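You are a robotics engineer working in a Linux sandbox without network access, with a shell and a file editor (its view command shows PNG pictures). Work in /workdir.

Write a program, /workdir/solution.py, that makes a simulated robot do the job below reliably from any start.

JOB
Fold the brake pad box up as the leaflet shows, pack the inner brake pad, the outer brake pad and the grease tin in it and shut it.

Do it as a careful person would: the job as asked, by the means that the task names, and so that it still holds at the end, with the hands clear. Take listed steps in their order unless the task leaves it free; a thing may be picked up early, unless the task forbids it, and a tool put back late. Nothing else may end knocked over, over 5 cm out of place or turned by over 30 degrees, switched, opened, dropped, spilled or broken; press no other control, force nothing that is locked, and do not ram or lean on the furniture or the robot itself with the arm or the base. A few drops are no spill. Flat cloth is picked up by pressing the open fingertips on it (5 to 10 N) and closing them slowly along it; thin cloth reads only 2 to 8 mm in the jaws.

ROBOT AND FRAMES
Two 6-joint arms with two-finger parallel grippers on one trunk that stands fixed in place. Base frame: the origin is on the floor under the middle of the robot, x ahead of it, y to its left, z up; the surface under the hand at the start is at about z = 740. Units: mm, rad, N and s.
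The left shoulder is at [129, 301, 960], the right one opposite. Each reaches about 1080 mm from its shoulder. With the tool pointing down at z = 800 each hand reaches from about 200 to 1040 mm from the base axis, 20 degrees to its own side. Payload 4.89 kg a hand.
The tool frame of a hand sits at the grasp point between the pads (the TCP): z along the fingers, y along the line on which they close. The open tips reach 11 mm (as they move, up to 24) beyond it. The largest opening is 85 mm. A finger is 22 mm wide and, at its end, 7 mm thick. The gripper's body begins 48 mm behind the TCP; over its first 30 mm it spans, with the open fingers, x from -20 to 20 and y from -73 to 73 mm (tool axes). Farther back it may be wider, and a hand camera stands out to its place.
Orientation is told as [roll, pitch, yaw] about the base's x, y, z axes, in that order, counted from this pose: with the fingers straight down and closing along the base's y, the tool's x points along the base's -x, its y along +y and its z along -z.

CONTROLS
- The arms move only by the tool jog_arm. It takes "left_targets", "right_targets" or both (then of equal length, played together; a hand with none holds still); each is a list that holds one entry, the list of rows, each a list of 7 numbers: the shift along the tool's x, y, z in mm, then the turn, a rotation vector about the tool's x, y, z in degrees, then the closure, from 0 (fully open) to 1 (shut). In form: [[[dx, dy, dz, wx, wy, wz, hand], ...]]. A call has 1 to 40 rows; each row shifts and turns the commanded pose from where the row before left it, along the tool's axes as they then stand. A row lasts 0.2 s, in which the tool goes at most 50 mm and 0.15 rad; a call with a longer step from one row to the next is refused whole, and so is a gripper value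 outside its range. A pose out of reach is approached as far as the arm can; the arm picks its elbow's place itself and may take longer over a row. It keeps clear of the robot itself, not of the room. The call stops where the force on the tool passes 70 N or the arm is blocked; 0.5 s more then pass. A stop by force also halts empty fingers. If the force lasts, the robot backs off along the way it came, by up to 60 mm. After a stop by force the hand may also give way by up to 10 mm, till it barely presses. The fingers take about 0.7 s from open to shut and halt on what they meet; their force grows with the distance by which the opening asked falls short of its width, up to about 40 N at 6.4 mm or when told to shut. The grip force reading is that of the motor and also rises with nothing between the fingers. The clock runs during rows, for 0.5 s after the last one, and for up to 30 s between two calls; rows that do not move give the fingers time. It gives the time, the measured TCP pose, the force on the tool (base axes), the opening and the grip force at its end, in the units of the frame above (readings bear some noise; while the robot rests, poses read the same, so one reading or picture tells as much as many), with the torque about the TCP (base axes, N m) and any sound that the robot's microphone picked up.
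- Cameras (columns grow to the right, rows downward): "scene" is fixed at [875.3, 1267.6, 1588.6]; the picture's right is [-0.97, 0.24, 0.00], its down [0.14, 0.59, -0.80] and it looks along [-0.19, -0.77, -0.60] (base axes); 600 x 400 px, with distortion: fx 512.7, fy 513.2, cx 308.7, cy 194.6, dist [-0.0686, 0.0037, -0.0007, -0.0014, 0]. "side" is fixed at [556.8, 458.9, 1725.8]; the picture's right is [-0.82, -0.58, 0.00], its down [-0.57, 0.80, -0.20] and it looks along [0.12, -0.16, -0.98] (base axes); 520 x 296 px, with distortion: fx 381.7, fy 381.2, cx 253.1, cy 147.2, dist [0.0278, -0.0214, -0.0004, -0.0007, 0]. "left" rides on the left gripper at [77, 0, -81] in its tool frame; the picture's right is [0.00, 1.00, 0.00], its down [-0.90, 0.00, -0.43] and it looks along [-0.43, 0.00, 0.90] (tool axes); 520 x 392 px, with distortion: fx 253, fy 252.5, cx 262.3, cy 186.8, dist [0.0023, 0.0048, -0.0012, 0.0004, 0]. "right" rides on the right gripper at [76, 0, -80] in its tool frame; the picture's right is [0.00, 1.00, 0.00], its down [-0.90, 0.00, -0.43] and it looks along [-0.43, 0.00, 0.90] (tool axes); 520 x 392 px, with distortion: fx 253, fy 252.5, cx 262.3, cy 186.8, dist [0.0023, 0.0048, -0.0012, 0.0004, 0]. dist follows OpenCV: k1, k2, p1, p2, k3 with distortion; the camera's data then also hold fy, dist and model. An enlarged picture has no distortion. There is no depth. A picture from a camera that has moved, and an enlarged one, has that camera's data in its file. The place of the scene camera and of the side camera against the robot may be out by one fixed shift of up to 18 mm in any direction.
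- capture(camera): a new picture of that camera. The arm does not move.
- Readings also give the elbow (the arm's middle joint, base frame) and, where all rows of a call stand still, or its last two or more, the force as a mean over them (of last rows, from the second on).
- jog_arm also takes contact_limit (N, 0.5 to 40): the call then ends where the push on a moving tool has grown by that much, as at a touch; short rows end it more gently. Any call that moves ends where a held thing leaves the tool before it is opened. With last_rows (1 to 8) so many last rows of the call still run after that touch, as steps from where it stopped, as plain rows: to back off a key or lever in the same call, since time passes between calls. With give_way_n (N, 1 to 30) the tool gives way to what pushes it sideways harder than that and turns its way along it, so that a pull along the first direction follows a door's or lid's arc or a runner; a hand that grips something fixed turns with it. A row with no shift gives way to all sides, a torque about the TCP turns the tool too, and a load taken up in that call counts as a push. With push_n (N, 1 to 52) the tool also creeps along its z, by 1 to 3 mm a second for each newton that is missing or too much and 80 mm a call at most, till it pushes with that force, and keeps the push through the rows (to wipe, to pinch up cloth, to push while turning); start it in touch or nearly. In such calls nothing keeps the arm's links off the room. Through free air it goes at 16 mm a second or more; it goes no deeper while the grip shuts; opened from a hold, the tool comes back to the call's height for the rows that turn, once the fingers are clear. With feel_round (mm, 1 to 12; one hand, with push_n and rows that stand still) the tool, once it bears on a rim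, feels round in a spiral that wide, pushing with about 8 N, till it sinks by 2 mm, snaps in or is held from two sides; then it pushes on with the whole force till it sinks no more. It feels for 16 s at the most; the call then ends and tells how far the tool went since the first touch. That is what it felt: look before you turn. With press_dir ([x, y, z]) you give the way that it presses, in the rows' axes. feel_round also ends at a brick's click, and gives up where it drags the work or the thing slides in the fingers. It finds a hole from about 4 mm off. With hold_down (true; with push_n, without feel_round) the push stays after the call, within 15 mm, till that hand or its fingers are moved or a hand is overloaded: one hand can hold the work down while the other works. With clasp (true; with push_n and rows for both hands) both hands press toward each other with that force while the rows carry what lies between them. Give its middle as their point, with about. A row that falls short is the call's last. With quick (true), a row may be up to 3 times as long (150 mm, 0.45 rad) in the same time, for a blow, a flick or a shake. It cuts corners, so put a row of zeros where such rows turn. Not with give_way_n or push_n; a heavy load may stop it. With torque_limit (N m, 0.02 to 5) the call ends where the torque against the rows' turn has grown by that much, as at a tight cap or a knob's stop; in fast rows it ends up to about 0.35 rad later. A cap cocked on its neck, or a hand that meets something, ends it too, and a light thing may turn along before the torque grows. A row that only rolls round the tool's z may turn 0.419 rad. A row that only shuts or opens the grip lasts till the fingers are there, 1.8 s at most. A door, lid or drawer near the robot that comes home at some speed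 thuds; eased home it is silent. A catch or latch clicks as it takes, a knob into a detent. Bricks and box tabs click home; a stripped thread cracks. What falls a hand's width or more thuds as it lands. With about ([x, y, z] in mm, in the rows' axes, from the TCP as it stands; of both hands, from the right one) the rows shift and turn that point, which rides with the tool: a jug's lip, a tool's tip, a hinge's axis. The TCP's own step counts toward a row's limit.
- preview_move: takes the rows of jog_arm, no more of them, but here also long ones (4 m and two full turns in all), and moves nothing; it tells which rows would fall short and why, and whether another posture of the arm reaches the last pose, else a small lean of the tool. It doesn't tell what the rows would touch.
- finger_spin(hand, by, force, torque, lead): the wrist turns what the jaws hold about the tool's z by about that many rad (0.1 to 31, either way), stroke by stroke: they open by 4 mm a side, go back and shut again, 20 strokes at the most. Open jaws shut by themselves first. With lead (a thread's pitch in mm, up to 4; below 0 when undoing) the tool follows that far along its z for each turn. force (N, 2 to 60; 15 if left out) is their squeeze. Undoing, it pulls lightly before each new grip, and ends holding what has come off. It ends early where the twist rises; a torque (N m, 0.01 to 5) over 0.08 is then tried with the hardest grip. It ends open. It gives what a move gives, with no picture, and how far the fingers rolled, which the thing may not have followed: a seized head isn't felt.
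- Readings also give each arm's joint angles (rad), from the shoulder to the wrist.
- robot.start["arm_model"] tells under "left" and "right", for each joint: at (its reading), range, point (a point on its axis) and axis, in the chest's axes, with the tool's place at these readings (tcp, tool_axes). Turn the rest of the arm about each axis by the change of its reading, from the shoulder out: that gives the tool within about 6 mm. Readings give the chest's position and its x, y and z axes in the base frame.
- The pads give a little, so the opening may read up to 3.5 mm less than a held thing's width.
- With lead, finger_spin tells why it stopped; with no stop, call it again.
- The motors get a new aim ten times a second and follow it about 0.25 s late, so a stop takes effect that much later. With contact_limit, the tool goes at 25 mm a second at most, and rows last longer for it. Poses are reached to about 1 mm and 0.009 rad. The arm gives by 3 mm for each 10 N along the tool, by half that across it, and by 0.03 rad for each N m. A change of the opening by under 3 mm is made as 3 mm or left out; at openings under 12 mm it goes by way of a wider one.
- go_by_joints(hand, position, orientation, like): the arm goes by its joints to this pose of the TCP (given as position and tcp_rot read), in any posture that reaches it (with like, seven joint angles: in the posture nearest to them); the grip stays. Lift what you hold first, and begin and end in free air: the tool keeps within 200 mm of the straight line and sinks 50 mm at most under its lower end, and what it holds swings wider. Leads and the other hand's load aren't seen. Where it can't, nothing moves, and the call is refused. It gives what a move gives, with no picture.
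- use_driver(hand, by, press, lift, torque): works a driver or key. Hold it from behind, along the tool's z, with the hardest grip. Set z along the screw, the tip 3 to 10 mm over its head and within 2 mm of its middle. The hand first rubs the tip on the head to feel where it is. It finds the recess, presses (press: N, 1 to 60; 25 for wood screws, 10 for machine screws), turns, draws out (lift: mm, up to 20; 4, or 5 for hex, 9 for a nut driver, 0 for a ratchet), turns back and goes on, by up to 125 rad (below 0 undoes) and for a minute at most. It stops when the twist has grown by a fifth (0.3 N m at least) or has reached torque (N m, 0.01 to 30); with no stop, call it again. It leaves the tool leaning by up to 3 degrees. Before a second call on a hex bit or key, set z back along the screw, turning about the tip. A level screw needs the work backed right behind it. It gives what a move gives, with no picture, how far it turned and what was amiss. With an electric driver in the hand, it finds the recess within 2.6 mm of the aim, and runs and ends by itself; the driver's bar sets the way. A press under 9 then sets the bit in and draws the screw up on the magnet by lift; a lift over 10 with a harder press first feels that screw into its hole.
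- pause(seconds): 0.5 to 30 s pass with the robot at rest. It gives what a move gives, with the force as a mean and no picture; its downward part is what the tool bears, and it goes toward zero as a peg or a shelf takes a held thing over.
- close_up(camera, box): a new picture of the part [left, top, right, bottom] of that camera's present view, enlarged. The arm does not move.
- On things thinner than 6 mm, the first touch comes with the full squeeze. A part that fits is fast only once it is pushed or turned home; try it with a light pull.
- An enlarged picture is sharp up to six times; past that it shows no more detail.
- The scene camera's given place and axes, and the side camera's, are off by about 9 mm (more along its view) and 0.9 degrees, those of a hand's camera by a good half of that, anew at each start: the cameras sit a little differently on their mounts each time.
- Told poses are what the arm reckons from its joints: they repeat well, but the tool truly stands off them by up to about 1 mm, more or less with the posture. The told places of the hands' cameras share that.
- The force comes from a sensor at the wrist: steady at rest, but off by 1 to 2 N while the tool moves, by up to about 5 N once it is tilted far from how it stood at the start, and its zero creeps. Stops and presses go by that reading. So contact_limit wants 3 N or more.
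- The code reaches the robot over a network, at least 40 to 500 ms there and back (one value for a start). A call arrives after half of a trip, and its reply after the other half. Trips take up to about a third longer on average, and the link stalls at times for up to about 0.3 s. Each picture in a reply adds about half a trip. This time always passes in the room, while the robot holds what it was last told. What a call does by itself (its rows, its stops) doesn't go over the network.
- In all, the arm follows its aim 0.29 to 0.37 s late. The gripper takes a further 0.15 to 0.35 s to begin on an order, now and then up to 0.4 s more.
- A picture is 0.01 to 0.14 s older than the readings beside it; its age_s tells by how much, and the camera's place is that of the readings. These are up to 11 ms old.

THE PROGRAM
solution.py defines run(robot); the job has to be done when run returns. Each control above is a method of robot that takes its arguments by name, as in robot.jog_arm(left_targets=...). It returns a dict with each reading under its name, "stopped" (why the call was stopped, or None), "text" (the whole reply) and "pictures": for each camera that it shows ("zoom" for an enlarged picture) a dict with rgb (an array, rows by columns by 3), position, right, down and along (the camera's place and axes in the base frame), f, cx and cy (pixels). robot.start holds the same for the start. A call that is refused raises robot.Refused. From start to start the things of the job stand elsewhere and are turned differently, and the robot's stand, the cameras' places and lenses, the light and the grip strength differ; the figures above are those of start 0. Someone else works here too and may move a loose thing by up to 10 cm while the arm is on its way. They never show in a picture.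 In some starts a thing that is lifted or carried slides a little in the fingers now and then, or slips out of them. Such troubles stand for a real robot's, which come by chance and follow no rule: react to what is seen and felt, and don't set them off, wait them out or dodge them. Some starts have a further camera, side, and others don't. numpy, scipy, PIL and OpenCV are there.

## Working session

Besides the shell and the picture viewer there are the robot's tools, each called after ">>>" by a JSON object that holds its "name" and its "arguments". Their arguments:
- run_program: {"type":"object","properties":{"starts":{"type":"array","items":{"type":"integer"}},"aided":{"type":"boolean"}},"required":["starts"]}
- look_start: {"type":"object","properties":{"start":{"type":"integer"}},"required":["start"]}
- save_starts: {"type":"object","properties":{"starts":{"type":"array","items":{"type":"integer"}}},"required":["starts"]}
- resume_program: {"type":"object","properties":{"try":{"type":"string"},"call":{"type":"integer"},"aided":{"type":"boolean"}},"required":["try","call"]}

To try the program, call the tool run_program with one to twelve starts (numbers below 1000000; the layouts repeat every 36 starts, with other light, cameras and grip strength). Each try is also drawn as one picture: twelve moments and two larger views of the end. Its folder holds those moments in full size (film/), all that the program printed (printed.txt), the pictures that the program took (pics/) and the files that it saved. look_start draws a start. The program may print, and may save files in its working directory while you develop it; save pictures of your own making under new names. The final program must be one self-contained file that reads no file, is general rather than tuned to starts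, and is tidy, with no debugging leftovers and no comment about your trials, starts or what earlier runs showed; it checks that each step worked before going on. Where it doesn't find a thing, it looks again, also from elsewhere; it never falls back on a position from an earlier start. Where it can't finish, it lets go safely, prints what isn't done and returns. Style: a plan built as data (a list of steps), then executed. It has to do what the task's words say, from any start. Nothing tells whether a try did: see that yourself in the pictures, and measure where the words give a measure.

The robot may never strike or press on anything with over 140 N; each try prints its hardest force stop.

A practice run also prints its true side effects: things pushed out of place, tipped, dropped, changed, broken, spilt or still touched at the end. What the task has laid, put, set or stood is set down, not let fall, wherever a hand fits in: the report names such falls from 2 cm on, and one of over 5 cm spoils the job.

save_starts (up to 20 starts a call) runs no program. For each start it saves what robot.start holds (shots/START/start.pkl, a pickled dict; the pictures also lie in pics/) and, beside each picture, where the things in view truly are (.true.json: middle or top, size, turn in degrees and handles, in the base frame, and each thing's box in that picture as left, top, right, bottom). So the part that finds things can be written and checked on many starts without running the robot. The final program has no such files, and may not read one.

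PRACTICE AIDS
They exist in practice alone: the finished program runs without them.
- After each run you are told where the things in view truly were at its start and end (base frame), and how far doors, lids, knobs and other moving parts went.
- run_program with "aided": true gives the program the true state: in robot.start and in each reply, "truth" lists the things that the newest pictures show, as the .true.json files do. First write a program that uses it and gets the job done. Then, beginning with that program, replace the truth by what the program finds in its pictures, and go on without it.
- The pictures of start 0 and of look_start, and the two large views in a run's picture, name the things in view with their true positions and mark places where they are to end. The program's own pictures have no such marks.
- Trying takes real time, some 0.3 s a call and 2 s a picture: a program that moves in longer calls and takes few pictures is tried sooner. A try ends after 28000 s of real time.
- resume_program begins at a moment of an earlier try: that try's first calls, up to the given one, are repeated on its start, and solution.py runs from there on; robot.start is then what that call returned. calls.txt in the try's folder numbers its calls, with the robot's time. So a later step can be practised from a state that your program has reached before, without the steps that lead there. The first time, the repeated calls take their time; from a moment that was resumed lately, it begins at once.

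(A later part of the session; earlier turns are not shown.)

```bash
cd /workdir; cat src/g_job.py | sed -n 346,670p; cat src/f_arms.py
```

```text
                return
            contacts, places = thing_slide(self.room, name)
            self.slide(contacts, places, 9 if SOLIDS[name] is PAD else 6)
            self.room.things[name] = places[-1]
            self.look_at_thing(name)
        raise Trouble(f'the {name} stays out of reach')

    # ------------------------------------------------------------ folding

    def perform(self, hand, actions, shift=0):
        """Carry out a fold's actions while the other hand holds the box.

        shift is how far from its seen place the card was felt to be; it is given back.
        """
        arms, box = self.arms, self.room.box
        give = arms.posture(hand).compliance()

        def path(moves):
            return [(box.to_base(tip) + shift + give @ box.axes @ push, box.axes @ R, step) for tip, R, step, push in moves]
        for kind, group in itertools.groupby(actions, type):
            action, *more = group
            if kind is Move:
                arms.go(hand, *path([action] + more))
            elif kind is Sweep:
                arms.go(hand, *path(action.moves), limit=action.limit)
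            elif kind is Lift:
                shift = self.lift_edge(hand, action)
            elif kind is Shove:
                self.shove(hand, action.end, shift)
            elif kind is Seat:
                self.seat(hand, action.moves, shift)
            elif kind is Dwell:
                arms.wait(action.seconds)
            elif kind is Brace:
                arms.settle(OTHER[hand], box.axes @ action.push)
            elif kind is Feel:
                along = None if action.along is None else box.axes @ action.along
                shift = shift + arms.settle(hand, box.axes @ action.push, along)
                if np.linalg.norm(shift) > 10:
                    raise Trouble("the finger doesn't meet the card where it should")
            elif kind is Press:
                arms.settle(hand, box.axes @ action.push, Z)
                arms.wait(action.seconds)
                if not action.low < box.to_local(arms.pose(hand)[0])[2] < action.high:
                    raise Trouble("the fold doesn't go home")
        return shift

    def lift_edge(self, hand, lift):
        """Gives how far from its seen place the edge was felt."""
        arms, box = self.arms, self.room.box
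        out, touch = box.axes @ lift.out, box.to_base(moves_of(lift.moves)[-1].tip)

        def stays_on(moves, shift):
            self.perform(hand, moves, shift)
            return -arms.push(hand) @ out > 3
        for firmer in (0, .7, 1.4, 2.1):
            shift = self.perform(hand, lift.moves) - firmer * out
            felt = (arms.pose(hand)[0] - touch) @ out * out
            if all(stays_on(moves, shift) for moves in lift.stages):
                self.perform(hand, lift.rest, shift)
                return felt
            self.perform(hand, lift.rest[-1:], shift)
        raise Trouble('the edge keeps slipping off the finger')

    def shove(self, hand, end, shift):
        """The finger lifts a little as it pushes, so that the tabs ride over the floor."""
        arms, box = self.arms, self.room.box
        give, arms.clicks = arms.posture(hand).compliance(), 0
        for _ in range(16):
            _, back, up = arms.push(hand) @ box.axes
            if box.to_local(arms.pose(hand)[0] - shift)[1] < end:
                return
            if back < -32:
                break
            arms.nudge(hand, -2.5 * box.axes[:, 1] + give @ Z * np.clip(-.15 * back - up, -4, 6), 1.5)
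        raise Trouble('the inner wall jams')

    def seat(self, hand, stroke, shift):
        for _ in range(3):
            self.perform(hand, stroke, shift)
            if -self.arms.push(hand) @ self.room.box.axes[:, 1] < 10:
                raise Trouble('the inner wall has slipped from the finger')
            if self.arms.clicks >= 2:
                return

    def choose(self, chooser, wanted=4):
        """The best way to do a step here; the box is moved first if none has the wanted margin."""
        room = self.room
        margin = min(chooser.best(room, room.box)[0], on_table(room, room.box, [chooser]))
        if margin < wanted or room.things_near(room.low_card([room.box]), 15):
            self.make_room()
        way = chooser.best(room, room.box, tried=self.tried)
        if way[0] < 0:
            raise Trouble('the hands have no room for this step')
        return way[1:]

    def crease(self, step):
        room = self.room
        hand, actions, hold = self.choose(Chooser(step.fold, room.angles))
        holder = OTHER[hand]
        self.tried.append((hand, tuple(actions[0].R[:, 0])))
        self.press_on(holder, room.box.pose(hold), 15)
        if self.look_at_box([hand]) > 12:
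            raise Trouble('the box has been moved')
        self.creased += [name for name in step.leaves if name not in self.creased]
        self.approach(hand, room.box.pose(actions[0][:2]))
        self.pressing.add(hand)
        self.perform(hand, actions[1:])
        self.pressing.discard(hand)
        before, room.angles = room.angles, {**room.angles, **step.leaves}
        self.rest(hand)
        self.lift_off(holder)
        self.look_at_box([holder], [before], step.wanted, step.sight)

    # ------------------------------------------------------------ packing and shutting

    def pick_up(self, name, hand, grasp):
        arms = self.arms
        self.rest(OTHER[hand])
        self.approach(hand, grasp, width=GRASP_OPENING)
        arms.open(hand, 0)
        if not 40 < arms.opening(hand) < 50:
            arms.open(hand, GRASP_OPENING)
            raise Trouble(f"the {name} isn't in the jaws")
        self.held[hand] = name
        arms.nudge(hand, (CARRY_HEIGHT + 30 * (grasp[0][2] > TABLE_Z)) * Z, 8)

    def check_grip(self, hand):
        if not 40 < self.arms.opening(hand) < 50:
            raise Trouble(f'the {self.held[hand]} has left the jaws')

    def let_down(self, hand, tip, R, leeway=THING_HEIGHT - 2):
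        """Lower what a hand holds till it stands, and let go; by the leeway it may have slid down in the jaws."""
        arms = self.arms
        arms.true_up(hand)
        self.check_grip(hand)
        arms.probe(hand, tip - 2 * Z, R, 5)
        if arms.pose(hand)[0][2] > tip[2] + leeway:
            raise Trouble(f'the {self.held[hand]} meets something on its way down')
        self.check_grip(hand)
        arms.open(hand, arms.opening(hand) + 7)
        self.room.things[self.held.pop(hand)] = Place(tip + Z, bearing(R[:, 0]))
        arms.nudge(hand, 70 * Z, 12)

    def pack(self, name):
        room, arms = self.room, self.arms
        self.look_at_thing(name)
        self.draw_near(name)
        hand, grasp, doorstep, berth = packing(room, name)
        self.pick_up(name, hand, grasp)
        self.travel(hand, lifted(doorstep))
        stops = [room.box.to_local(doorstep[0]) + 80 * Z, berth[0] + 80 * Z, berth[0]]
        crossing = Posture(hand, *room.box.pose(stack([(tip, berth[1]) for tip in stops]))).balls
        watcher = self.go_look([OTHER[hand]], self.box_points(), 340, others=crossing)
        if self.see_box(self.capture(watcher)) > 15:
            raise Trouble('the box has been moved')
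        self.check_grip(hand)
        (tip, _), (low, R) = arms.pose(hand), room.box.pose(berth)
        arms.go(hand, *[(over * (1, 1, 0) + (TABLE_Z + CROSS_HEIGHT) * Z, R, step) for over, step in ((tip, 12), (low, 25))])
        self.let_down(hand, low - Z, R)
        arms.go(hand, (tip + 45 * Z, R, 25))
        place, score = sight_thing(self.capture(watcher), SOLIDS[name], Place(low, bearing(R[:, 0])))
        if score < .4:
            raise Trouble(f"the {name} isn't seen in its place in the box")
        del room.things[name]
        self.packed.append(name)

    def shut(self):
        room, arms = self.room, self.arms
        self.look_at_box()
        swinger, = self.choose(Shutter(), 0)
        tucker = OTHER[swinger]
        self.rest(swinger)
        self.approach(tucker, room.box.pose(FLAP_WAIT[:2]))
        self.pressing.add(tucker)
        self.approach(swinger, room.box.pose(LID_WAIT[:2]), above=20)
        self.pressing.add(swinger)
        if self.see_box(self.capture(tucker)) > 10:
            raise Trouble('the box has been moved')

        def path(moves):
            return [room.box.pose(move[:3]) for move in moves]
        arms.go(tucker, *path(BACKSTOP))
        arms.go(swinger, *path(LID_SWING), limit=10)
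        arms.go(tucker, *path(FLAP_REACH))
        arms.play({swinger: [move[:2] for move in path(LID_TUCK)], tucker: [move[:2] for move in path(FLAP_TUCK)]}, 20)
        arms.go(tucker, *path([flap_finger(-130, 70)]))
        arms.go(swinger, *path(LID_PRESS), limit=8)
        arms.wait(6)
        self.lift_off(swinger)
        self.pressing.clear()
        before, room.angles = room.angles, {**room.angles, **SHUT}
        self.look_at_box(guesses=[before], unsure=SHUT, sight=FROM_LOW)
        if room.angles['back wall'] + room.angles['lid'] < 174:
            raise Trouble('the lid stands ajar')

    # ------------------------------------------------------------ trouble

    def back_off(self):
        """Take the load off both hands and draw them up out of the work."""
        arms = self.arms
        self.pressing.clear()
        for hand in 2 * sorted(HANDS, key=lambda hand: np.linalg.norm(arms.push(hand))):
            tip, R = arms.pose(hand)
            if hand in self.held and not 40 < arms.opening(hand) < 50:
                self.room.things[self.held.pop(hand)] = Place(tip * (1, 1, 0) + TABLE_Z * Z, bearing(R[:, 0]))
            if tip[2] < TABLE_Z + 80:
                with contextlib.suppress(Trouble):
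                    arms.go(hand, (tip, R, 4), (tip + (TABLE_Z + 85 - tip[2]) * Z, R, 12))

    def let_go(self):
        """Get out of the work, and set down on the table what is held, a little aside from where it is."""
        self.back_off()
        for hand, name in list(self.held.items()):
            grasp = self.arms.pose(hand)
            below = [grasp[0] * (1, 1, 0) + TABLE_Z * Z + 25 * heading(t) for t in range(0, 360, 45)]
            ways = parkings(self.room, name, hand, grasp, np.concatenate([self.room.card(), below]))
            pose = next((pose for _, pose in ways if self.route(hand, lifted(pose))), None)
            if pose is None:
                raise Trouble(f'there is no free place for the {name}')
            self.travel(hand, lifted(pose))
            self.let_down(hand, *pose, np.inf)

    def recover(self, step):
        """Get clear, and see how far the step's creases have come and where everything now lies."""
        self.let_go()
        if self.done:
            unsure = [name for name in {**step.leaves, **step.wanted} if name in self.creased]
            self.look_at_box(HANDS, [{**self.room.angles, **step.leaves}], unsure, step.sight)
        for name in self.room.things:
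            with contextlib.suppress(Trouble):
                self.look_at_thing(name)

    def leave(self):
        self.let_go()
        for hand in HANDS:
            self.rest(hand)


# ---------------------------------------------------------------- the plan

Step = namedtuple('Step', 'name do wanted fold leaves sight', defaults=({}, None, {}, FROM_ABOVE))
SHUT = {'back wall': 88, 'lid': 92, 'flap': 85}


def folding(name, fold_, leaves, wanted, sight=ASLANT):
    """A step that makes a fold, the angles that it should leave, and the ranges that count as done."""
    step = Step(name, lambda job: job.crease(step), wanted, fold_, leaves, sight)
    return step


def side_up(s):
    side = SIDE_NAME[s]
    return folding(f'fold up the {side}side', side_fold(s),
                   {side + 'side': 95, side + 'front ear': -44, side + 'back ear': -44}, {side + 'side': (84, 112)})


def ears_in(s):
    side = SIDE_NAME[s]
    return folding(f'fold in the {side}ears', ear_fold(s), {side + 'side': 92, side + 'front ear': 87, side + 'back ear': 87},
                   {side + 'side': (82, 105), side + 'front ear': (65, 125), side + 'back ear': (65, 125)})


def wing_in(s):
    wing = SIDE_NAME[s] + 'wing'
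    return folding(f"fold the lid's {wing}", wing_fold(s), {wing: 96}, {wing: (92, 110)})


def pack_step(name):
    return Step(f'pack the {name}', lambda job: job.pack(name))


PLAN = [
    Step('find the blank and the parts', Job.survey),
    Step("learn how the hands' cameras sit", Job.calibrate),
    Step('slide the blank within reach', Job.make_room),
    Step('check the cameras where the work is done', Job.calibrate),
    side_up(-1), side_up(1), ears_in(-1), ears_in(1),
    folding('fold up the front wall and roll it over the ears', front_fold(),
            {'front wall': 90, 'wall top': 90, 'inner wall': 90}, {'front wall': (82, 100)}),
    wing_in(-1), wing_in(1),
    folding("fold the lid's flap", flap_fold(), {'flap': 60}, {'flap': (44, 80)}, FROM_BEHIND),
    folding('crease the lid', lid_lift(), {'lid': 18}, {'lid': (11, 45)}, FROM_BEHIND),
    folding('raise the back wall', back_fold(), {'back wall': 32, 'lid': 22},
            {'back wall': (18, 70), 'lid': (5, 60)}, FROM_BEHIND),
    Step('make sure of room for shutting', lambda job: job.choose(Shutter(), 10)),
    pack_step(INNER), pack_step(OUTER), pack_step(GREASE),
    Step('shut the lid and tuck in its flap', Job.shut, {'back wall': (80, 100), 'lid': (83, 105)},
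         leaves=SHUT, sight=FROM_LOW),
]
ATTEMPTS = 8


def carry_out(job, step):
    """Try a step till it is seen to have worked; gives what went wrong last, or None."""
    job.tried.clear()
    troubled = False
    for _ in range(ATTEMPTS):
        try:
            if troubled:
                job.recover(step)
            troubled = False
            step.do(job)
            amiss = [name for name, (low, high) in step.wanted.items() if not low <= job.room.angles[name] <= high]
            if not amiss:
                return None
            reason = ', '.join(f'the {name} stands at {job.room.angles[name]:.0f} degrees' for name in amiss)
        except Exception as trouble:
            reason, troubled = str(trouble), True
        print(f'{step.name}: {reason}')
    return reason


def run(robot):
    job = Job(robot)
    for step in PLAN:
        if carry_out(job, step):
            print('Not done:', '; '.join(left.name for left in PLAN if left.name not in job.done))
            break
        job.done.append(step.name)
    else:
        print('The box is folded, packed and shut.')
    with contextlib.suppress(Trouble, robot.Refused):
        job.leave()


# ---------------------------------------------------------------- moving the arms

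def steps_to(start, moves):
    """Poses, one for each row, that lead through (tip, R, step) on straight lines."""
    poses, (p, R) = [], start
    for q, Q, step in moves:
        turn = turn_of(Q @ R.T)
        n = int(np.ceil(max(np.linalg.norm(q - p) / step, np.linalg.norm(turn) / ROW_TURN, 1) - 1e-6))
        poses += [(p + (q - p) * k, spin(turn * k) @ R) for k in np.arange(1, n + 1) / n]
        p, R = q, Q
    return poses


class Arms:
    """The two arms: what they were last told, what they read, and the rows that move them."""

    def __init__(self, robot):
        self.robot, self.reading = robot, robot.start
        self.aim = {hand: self.pose(hand) for hand in HANDS}
        self.closure = {hand: np.clip(1 - self.opening(hand) / FULL_OPENING, 0, 1) for hand in HANDS}
        self.zero = {hand: np.zeros(3) for hand in HANDS}
        self.clicks = 0

    def note(self, reading):
        self.reading = reading
        self.clicks += reading['text'].count('click')

    def pose(self, hand):
        R = Rotation.from_euler('xyz', self.reading[hand + '_tcp_rot']).as_matrix() @ TOOL_DOWN
        return self.reading[hand + '_position'] + TIP * R[:, 2], R

    def opening(self, hand):
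        return self.reading[hand + '_grip_width']

    def push(self, hand):
        """The force that the hand puts on what it touches."""
        return self.zero[hand] - self.reading[hand + '_contact_force']

    def posture(self, hand):
        return Posture(hand, *stack([self.pose(hand)]))

    def rows(self, hand, poses):
        rows, (tip, R) = [], self.aim[hand]
        for to, Q in poses:
            shift = (to - TIP * Q[:, 2] - tip + TIP * R[:, 2]) @ R
            rows.append([float(k) for k in (*shift, *turn_of(R.T @ Q), self.closure[hand])])
            tip, R = to, Q
        return rows

    def play(self, paths, limit=None):
        """Run the hands through their poses together; a touch harder than limit is trouble."""
        count = max(len(path) for path in paths.values())
        for i in range(0, count, 40):
            parts = {hand: (path + path[-1:] * count)[i:min(i + 40, count)] for hand, path in paths.items()}
            targets = {hand + '_targets': [self.rows(hand, part)] for hand, part in parts.items()}
            self.note(self.robot.jog_arm(**targets, **({'contact_limit': limit} if limit else {})))
            self.aim.update({hand: part[-1] for hand, part in parts.items()})
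            astray = any(np.linalg.norm(self.pose(hand)[0] - self.aim[hand][0])
                         > 12 + .7 * np.linalg.norm(self.push(hand)) for hand in parts)
            if self.reading['stopped'] or astray:
                self.aim = {hand: self.pose(hand) for hand in HANDS}
                raise Trouble(self.reading['stopped'] or 'an arm fell short of its aim')

    def go(self, hand, *moves, limit=None):
        self.play({hand: steps_to(self.aim[hand], moves)}, limit)

    def probe(self, hand, tip, R, limit):
        """Go slowly to a pose, or to the first touch on the way."""
        try:
            self.go(hand, (tip, R, 2.5), limit=limit)
        except Trouble:
            self.wait(.5)

    def nudge(self, hand, shift, step, limit=None):
        self.go(hand, (self.aim[hand][0] + shift, self.aim[hand][1], step), limit=limit)

    def open(self, hand, width):
        if abs(self.closure[hand] - (1 - width / FULL_OPENING)) > .01:
            self.closure[hand] = 1 - width / FULL_OPENING
            self.nudge(hand, np.zeros(3), 1)

    def wait(self, seconds):
        self.note(self.robot.pause(seconds=seconds))

    def true_up(self, hand):
        """In free air: take out what the moves so far left over, and zero the force."""
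        wanted, self.aim[hand] = self.aim[hand], self.pose(hand)
        self.play({hand: steps_to(self.aim[hand], [(*wanted, 10)]) + [wanted] * 2})
        self.zero[hand] = np.array(self.reading[hand + '_contact_force'], float)

    def settle(self, hand, push, along=None, rounds=3):
        """Creep till the hand pushes so, in all directions or along one; gives the shift of its aim."""
        start = self.aim[hand][0]
        for _ in range(rounds):
            give, missing = self.posture(hand).compliance(), push - self.push(hand)
            if along is not None:
                give, missing = along @ give @ along * np.eye(3), missing @ along * along
            if np.linalg.norm(missing) < 1 + np.linalg.norm(push) / 25:
                break
            self.nudge(hand, give @ missing, 4)
        return self.aim[hand][0] - start
```

```bash
cd /workdir; ls runs/107_start87/pics/*.png | tail -22; tail -5 runs/107_start87/calls.txt; sed -n 484,492p runs/107_start87/calls.txt | cut -c1-200
```

```text
runs/107_start87/pics/534_right.png
runs/107_start87/pics/542_right.png
runs/107_start87/pics/546_left.png
runs/107_start87/pics/548_left.png
runs/107_start87/pics/550_left.png
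runs/107_start87/pics/552_side.png
runs/107_start87/pics/554_left.png
runs/107_start87/pics/556_scene.png
runs/107_start87/pics/558_left.png
runs/107_start87/pics/560_left.png
runs/107_start87/pics/562_left.png
runs/107_start87/pics/564_left.png
runs/107_start87/pics/566_side.png
runs/107_start87/pics/568_left.png
runs/107_start87/pics/570_scene.png
runs/107_start87/pics/572_left.png
runs/107_start87/pics/574_left.png
runs/107_start87/pics/583_right.png
runs/107_start87/pics/591_right.png
runs/107_start87/pics/594_left.png
runs/107_start87/pics/602_left.png
runs/107_start87/pics/614_right.png
556 1359.0 s jog_arm
557 1362.4 s jog_arm
558 1364.5 s jog_arm
559 1364.6 s capture
560 1369.7 s jog_arm
484 1204.7 s pause
485 1206.1 s jog_arm
486 1208.0 s jog_arm
487 1210.2 s jog_arm
488 1210.3 s capture
489 1211.5 s jog_arm
490 1214.9 s jog_arm
491 1217.3 s jog_arm
492 1217.4 s capture
```

```bash
cd /workdir; cat src/d_folds.py
```

```text
# ---------------------------------------------------------------- how each fold is made
# A fold is a list of actions in the box frame. One hand works, the other holds the box down.

NO_PUSH = np.zeros(3)
Move = namedtuple('Move', 'tip R step push', defaults=(8, NO_PUSH))   # push: force put on the card there
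Feel = namedtuple('Feel', 'push along')     # settle on that force; the touch tells where the card is
Press = namedtuple('Press', 'push low high seconds')    # settle on that force at a height within these
Brace = namedtuple('Brace', 'push')         # the holding hand's force from here on
Sweep = namedtuple('Sweep', 'moves limit')  # moves that give up if something jams
Lift = namedtuple('Lift', 'moves stages rest out')      # grip an edge and rise, till it stays on the finger
Shove = namedtuple('Shove', 'end')          # push the inner wall's foot forward till the tip is at this y
Seat = namedtuple('Seat', 'moves')          # repeat till the tabs are heard to click home
Dwell = namedtuple('Dwell', 'seconds')
Fold = namedtuple('Fold', 'facings actions spots stages')


def either_way(out):
    return [tool(out), tool(-out)]


def raise_edge(hinge, out, length, R, forces=((36, 20), (52, 10)), checks=(36,), top=52, clear=6, angle=0):
    """Lift a panel that lies flat, or nearly, by pressing a finger's side on its free edge and swinging up.

    forces are pairs of an angle and the force along the panel there; checks are the angles
    at which the edge has to be felt on the finger still.
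    """
    def beside(reach, z):
        return hinge + out * (reach + FINGER) + z * Z

    def swung(t):
        push = -np.interp(t, *zip(*forces)) * (cos(t) * out + sin(t) * Z) - 3 * Z
        return Move(beside(length * cos(t), length * (sin(t) - sin(angle))), R, 4, push)
    edge, squeeze, start = length * cos(angle), -forces[0][1] * out - 4 * Z, Move(beside(length + clear, 12), R)
    first = [start, Move(beside(length + clear, 3), R, 5), Move(beside(length + clear, 0), R, 1.5, -4 * Z),
             Feel(-4 * Z, Z), Move(beside(length + clear, .8), R), Move(beside(edge, .8), R, 4),
             Move(beside(edge, 0), R, 1.5, -8 * Z), Feel(-8 * Z, Z),
             Move(beside(edge, 0), R, 2, squeeze), Feel(squeeze, None)]
    swing = np.arange(angle, top + 1, 2)
    *stages, rest = ([swung(t) for t in part] for part in np.split(swing, np.searchsorted(swing, checks, 'right')))
    away = Move(beside(length + 8, length * sin(top) - 4), R)
    return [start, Brace(5 * out - 45 * Z), Lift(first, stages, rest + [Dwell(1.5), away], out)]


def push_over(hinge, out, length, R, end, radius):
    """Push a panel that stands off the table on to the angle end."""
    def behind(t):
        if t < 90:
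            reach, z = length * cos(t) + 1.5 * sin(t), max(2, (radius + 1.5) * sin(t) - (90 - t) / 4)
        else:
            reach, z = radius * cos(t) + 1.5 * sin(t), 1.5 + radius * sin(t) - 1.5 * cos(t)
        return Move(hinge + out * (reach + FINGER) + z * Z, R, 6)
    return [Move(hinge + out * (length + 8 + FINGER) + 3 * Z, R)] + [behind(t) for t in range(10, end + 1, 5)]


def side_fold(s):
    """Card springs back, so the side is creased far past upright."""
    hinge, out = 91.5 * s * X, s * X

    def actions(R, angles):
        lift = raise_edge(hinge, out, 43, R) if angles[SIDE_NAME[s] + 'side'] < 7 else []
        press = -23 * Z - 5 * out
        return lift + push_over(hinge, out, 43, R, 150, 33) + [
            Move(hinge - 20 * out + 13 * Z, R, 3, press), Press(press, 6, 20, 6),
            Move(hinge - 19 * out + 20 * Z, R), Move(hinge + 2 * out + 36 * Z, R), Move(hinge + 25 * out + 45 * Z, R)]
    return Fold(either_way(out), actions, [(-s * x, y) for x in (40, 20) for y in (0, -35, 35)],
                [{SIDE_NAME[s] + 'side': t} for t in (90, 160)])


def ear_fold(s):
    """Swing in both ears of a side, then stand the side upright again."""
    def actions(R, angles):
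        done = [Move(vec(s * 130, 0, 62), R), Brace(-30 * Z)]
        for e, ear in ((-1, 'front ear'), (1, 'back ear')):
            def behind(t, z=None):
                ahead, back = e * cos(t) * Y - s * sin(t) * X, e * sin(t) * Y + s * cos(t) * X
                z = np.interp(t, (50, 95), (7, 24)) if z is None else z
                offset = 35 * ahead + (1.5 + FINGER * abs(cos(t)) + 10 * abs(sin(t))) * back
                return Move(vec(s * 91.5, e * 70.7, z) + offset, R, 12)
            if angles[SIDE_NAME[s] + ear] < 70:
                done += [behind(-85, 62), behind(-85), Sweep([behind(t) for t in range(-80, 161, 10)], 12),
                         Dwell(1.5), behind(135), behind(110), behind(110, 62)]
        return done + [Move(vec(s * x, 0, z), R, step) for x, z, step in (
            (126, 62, 20), (126, 28, 12), (108, 28, 8), (101, 28, 2), (101, 28, 2), (120, 28, 4), (120, 62, 12))]
    return Fold(either_way(s * X), actions, [(-s * x, y) for x in (40, 20) for y in (0, -25, 25)], [{}])


def front_fold():
    """Roll the wall top and the inner wall over the ears and seat the tabs in their slots."""
    def roll(R):
        """The finger bears down close behind the top, so that both of its creases give."""
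        up = [Move(vec(0, y, z), R, 3) for y, z in ((-182, 1), (-173, 1), (-167, 8), (-161, 14), (-151, 24), (-136, 38),
                                                    (-121, 50), (-106, 59), (-89, 63), (-73, 62), (-61, 57))]
        down = [Move(vec(0, y, z), R, 3, -force * Z) for y, z, force in (
            (-56, 50, 5), (-50, 42, 12), (-45, 37, 6), (-40, 31, 4), (-35, 23, 3), (-32, 15, 2), (-32, 4.5, 0))]
        return [Move(vec(0, -183, 30), R), Move(vec(0, -183, 5), R)] + up + down

    def roll_again(R):
        """Creases that have been folded once are soft: a leant finger's corner draws the wall along."""
        over = [Move(vec(0, y + FINGER * cos(lean), z + FINGER * sin(lean)), tool(R[:, 0], -Y, lean), 3)
                for y, z, lean in ((-95, 33, 28), (-95, 44, 28), (-86, 46, 28), (-77, 46.5, 28), (-67, 44.5, 28),
                                   (-61, 40, 24), (-56, 36, 16), (-51, 30, 8), (-46, 22, 0), (-43, 14, 0), (-43, 4.5, 0))]
        return [Move(vec(0, -150, 30), R), Brace(-30 * Z), Sweep(push_over(-74 * Y, -Y, 47, R, 90, 38)[1:] + over, 30)]

    def actions(R, angles):
        bent = angles['front wall'] + angles['wall top'] + angles['inner wall']
        done = raise_edge(-117 * Y, -Y, 47, R, ((8, 17), (28, 7)), (20, 56), 56) if bent < 12 else []
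        done += roll(R) if bent < 75 else roll_again(R)
        stroke = [Move(vec(0, y, z), R, 1.5, vec(0, -ahead, up)) for y, z, ahead, up in (
            (-50, 9, 12, 6), (-52, 15, 12, 5), (-54.4, 16.6, 19, 3), (-54.7, 15.5, 24, -12), (-54.7, 9.3, 24, -14))]
        return done + [Brace(10 * Y - 48 * Z), Shove(-47), Seat(stroke + [Dwell(.5)]),
                       Move(vec(0, -48, 9), R, 3), Brace(-30 * Z), Move(vec(0, -44, 60), R),
                       Move(vec(0, -70, 58), R), Move(vec(0, -70, 46), R, 3, -22 * Z), Press(-22 * Z, 43, 49.5, 2),
                       Move(vec(0, -70, 62), R, 4)]
    return Fold(either_way(-Y), actions, [(x, 40) for x in (0, -20, 20, -40, 40)], [{}])


def wing_fold(s):
    """Crease the wing flat, then ease it back to just past upright so that it slips inside the side."""
    hinge, out = vec(87 * s, 200, 0), s * X

    def actions(R, angles):
        lift = raise_edge(hinge, out, 34.7, R) if angles[SIDE_NAME[s] + 'wing'] < 7 else []
        return lift + push_over(hinge, out, 34.7, R, 150, 25.5) + [
            Move(hinge - 20 * out + 14 * Z, R, 3), Move(hinge - 20 * out + 6.5 * Z, R, 3, -14 * Z),
            Press(-14 * Z, 5, 12, 6)] + [Move(hinge + x * out + z * Z, R, step) for x, z, step in (
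                (-20, 14, 8), (0, 30, 8), (20, 46, 8), (-30, 46, 15), (-30, 25, 8), (-16, 25, 3), (-16, 25, 3),
                (-28, 25, 4), (-28, 50, 12))]
    return Fold(either_way(out), actions, [(-s * x, y) for x in (40, 20) for y in (190, 160, 220)],
                [{SIDE_NAME[s] + 'wing': t} for t in (90, 170)])


def flap_fold():
    """The flap is left springy: its press on the front wall is what keeps the lid shut."""
    def actions(R, angles):
        lift = raise_edge(255 * Y, Y, 34.5, R) if angles['flap'] < 7 else []
        return lift + push_over(255 * Y, Y, 34.5, R, 115, 26) + [Move(vec(0, 305, 32), R, 10)]
    return Fold(either_way(Y), actions, [(x, y) for x in (0, -30, 30) for y in (150, 175)], [{'flap': 110}])


def lid_lift():
    """Crease the lid on the back wall, which opens a gap under it."""
    def actions(R, angles):
        lift = raise_edge(117 * Y, Y, 139.5, R, ((2, 11), (22, 8)), (21,), 58, 26, np.clip(angles['lid'], 0, 12))
        return lift + [Move(vec(0, 300, 115), R, 12)]
    return Fold(either_way(Y), actions, [(x, -30) for x in (0, -35, 35)], [{'lid': 56}])


def lid_root(wall):
    return vec(0, 74 + 43 * cos(wall), 1.5 + 43 * sin(wall))


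def on_lid(wall, lid, radius, offset=1.5):
    """The point outside the lid at this distance from its crease."""
    t = wall + lid
    return lid_root(wall) + radius * vec(0, cos(t), sin(t)) + offset * vec(0, sin(t), -cos(t))


def back_fold():
    """A leant finger slips under the lid's side edge and swings it up with the back wall."""
    def actions(R, angles):
        s, gap = np.sign(R[0, 0]), max(angles['lid'] + 2 * angles['back wall'], 15)

        def corner(x, y, z, step=5):
            return Move(vec(s * x, y, max(z, 13.5)) + FINGER * R[:, 0], R, step)

        def under(wall, lid, depth):
            t = wall + lid
            _, y, z = on_lid(wall, lid, radius, 1.5 + 13 * sin(t) + max(depth * 1.43 * cos(t), 4 * cos(t)))
            return corner(87 - depth, y, z)
        radius = np.clip(19 / np.tan(np.radians(min(gap, 30))), 40, 80)
        y = 130 + radius
        return [corner(108, y, 45), Brace(-25 * Z), corner(104, y, 13.5), corner(79, y, 13.5)] + [
            under(*k) for k in ((5, 25, 9), (12, 27, 10), (22, 30, 11), (34, 33, 12), (46, 36, 13), (57, 38, 14),
                                (66, 40, 14))] + [Dwell(5)] + [
            under(*k, 14) for k in ((55, 34), (42, 28), (30, 24))] + [corner(125, 165, 50, 10)]
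    return Fold([tool(s * X, s * X, 35) for s in (-1, 1)], actions, [(x, -35) for x in (0, -35, 35)],
                [{'back wall': wall, 'lid': 40} for wall in (30, 68)])


def lid_finger(wall, lid, radius, lean):
    R = tool(Y, Y, lean)
    return Move(on_lid(wall, lid, radius) + FINGER * R[:, 0], R, 4)


def flap_finger(y, z, lean=9):
    R = tool(-Y, -Y, lean)
    return Move(vec(0, y, z) + FINGER * R[:, 0], R, 8)


# Shutting: one finger swings the lid over while the other backs the box, then both tuck the flap in.
# The finger starts high on the lid, so that the gripper's body stays above the flap.
LID_WAIT = Move(vec(0, 255, 72), tool(Y, Y, 12))
LID_SWING = [lid_finger(60, 40, 70, 20)._replace(step=5)] + [lid_finger(*k) for k in (
    (64, 39, 48, 25), (70, 35, 30, 25), (78, 33, 30, 25), (88, 34, 31, 25),
    (89, 36, 50, 24), (90, 42, 64, 22), (90, 55, 68, 20), (90, 66, 70, 18))]
LID_TUCK = [lid_finger(90, lid, 70 + (lid - 66) / 7, 18)
            for lid in (66, 66, 66, 66, 66, 66, 66, 66, 67, 68.5, 70, 71.5, 73, 75, 77, 79, 80.5, 81, 81)]
FLAP_TUCK = [flap_finger(*k) for k in (
    (-84, 80), (-81, 76), (-79, 71.5), (-76.5, 67), (-73.5, 62.5), (-70, 58.5), (-66, 55), (-63, 52), (-61.5, 50),
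    (-61, 49), (-61, 49), (-61, 49), (-61, 49), (-61, 49), (-61, 49), (-61, 49), (-62.5, 49), (-70, 49.5), (-90, 52))]
FLAP_WAIT = flap_finger(-118, 62)
BACKSTOP = [flap_finger(-98, 28, 26), flap_finger(-77, 26, 26)]
FLAP_REACH = [flap_finger(-102, 30, 26), flap_finger(-104, 80), flap_finger(-90, 82)]
LID_PRESS = [lid_finger(90, 86, 74, 14), lid_finger(90, 88.7, 75, 12)]
```

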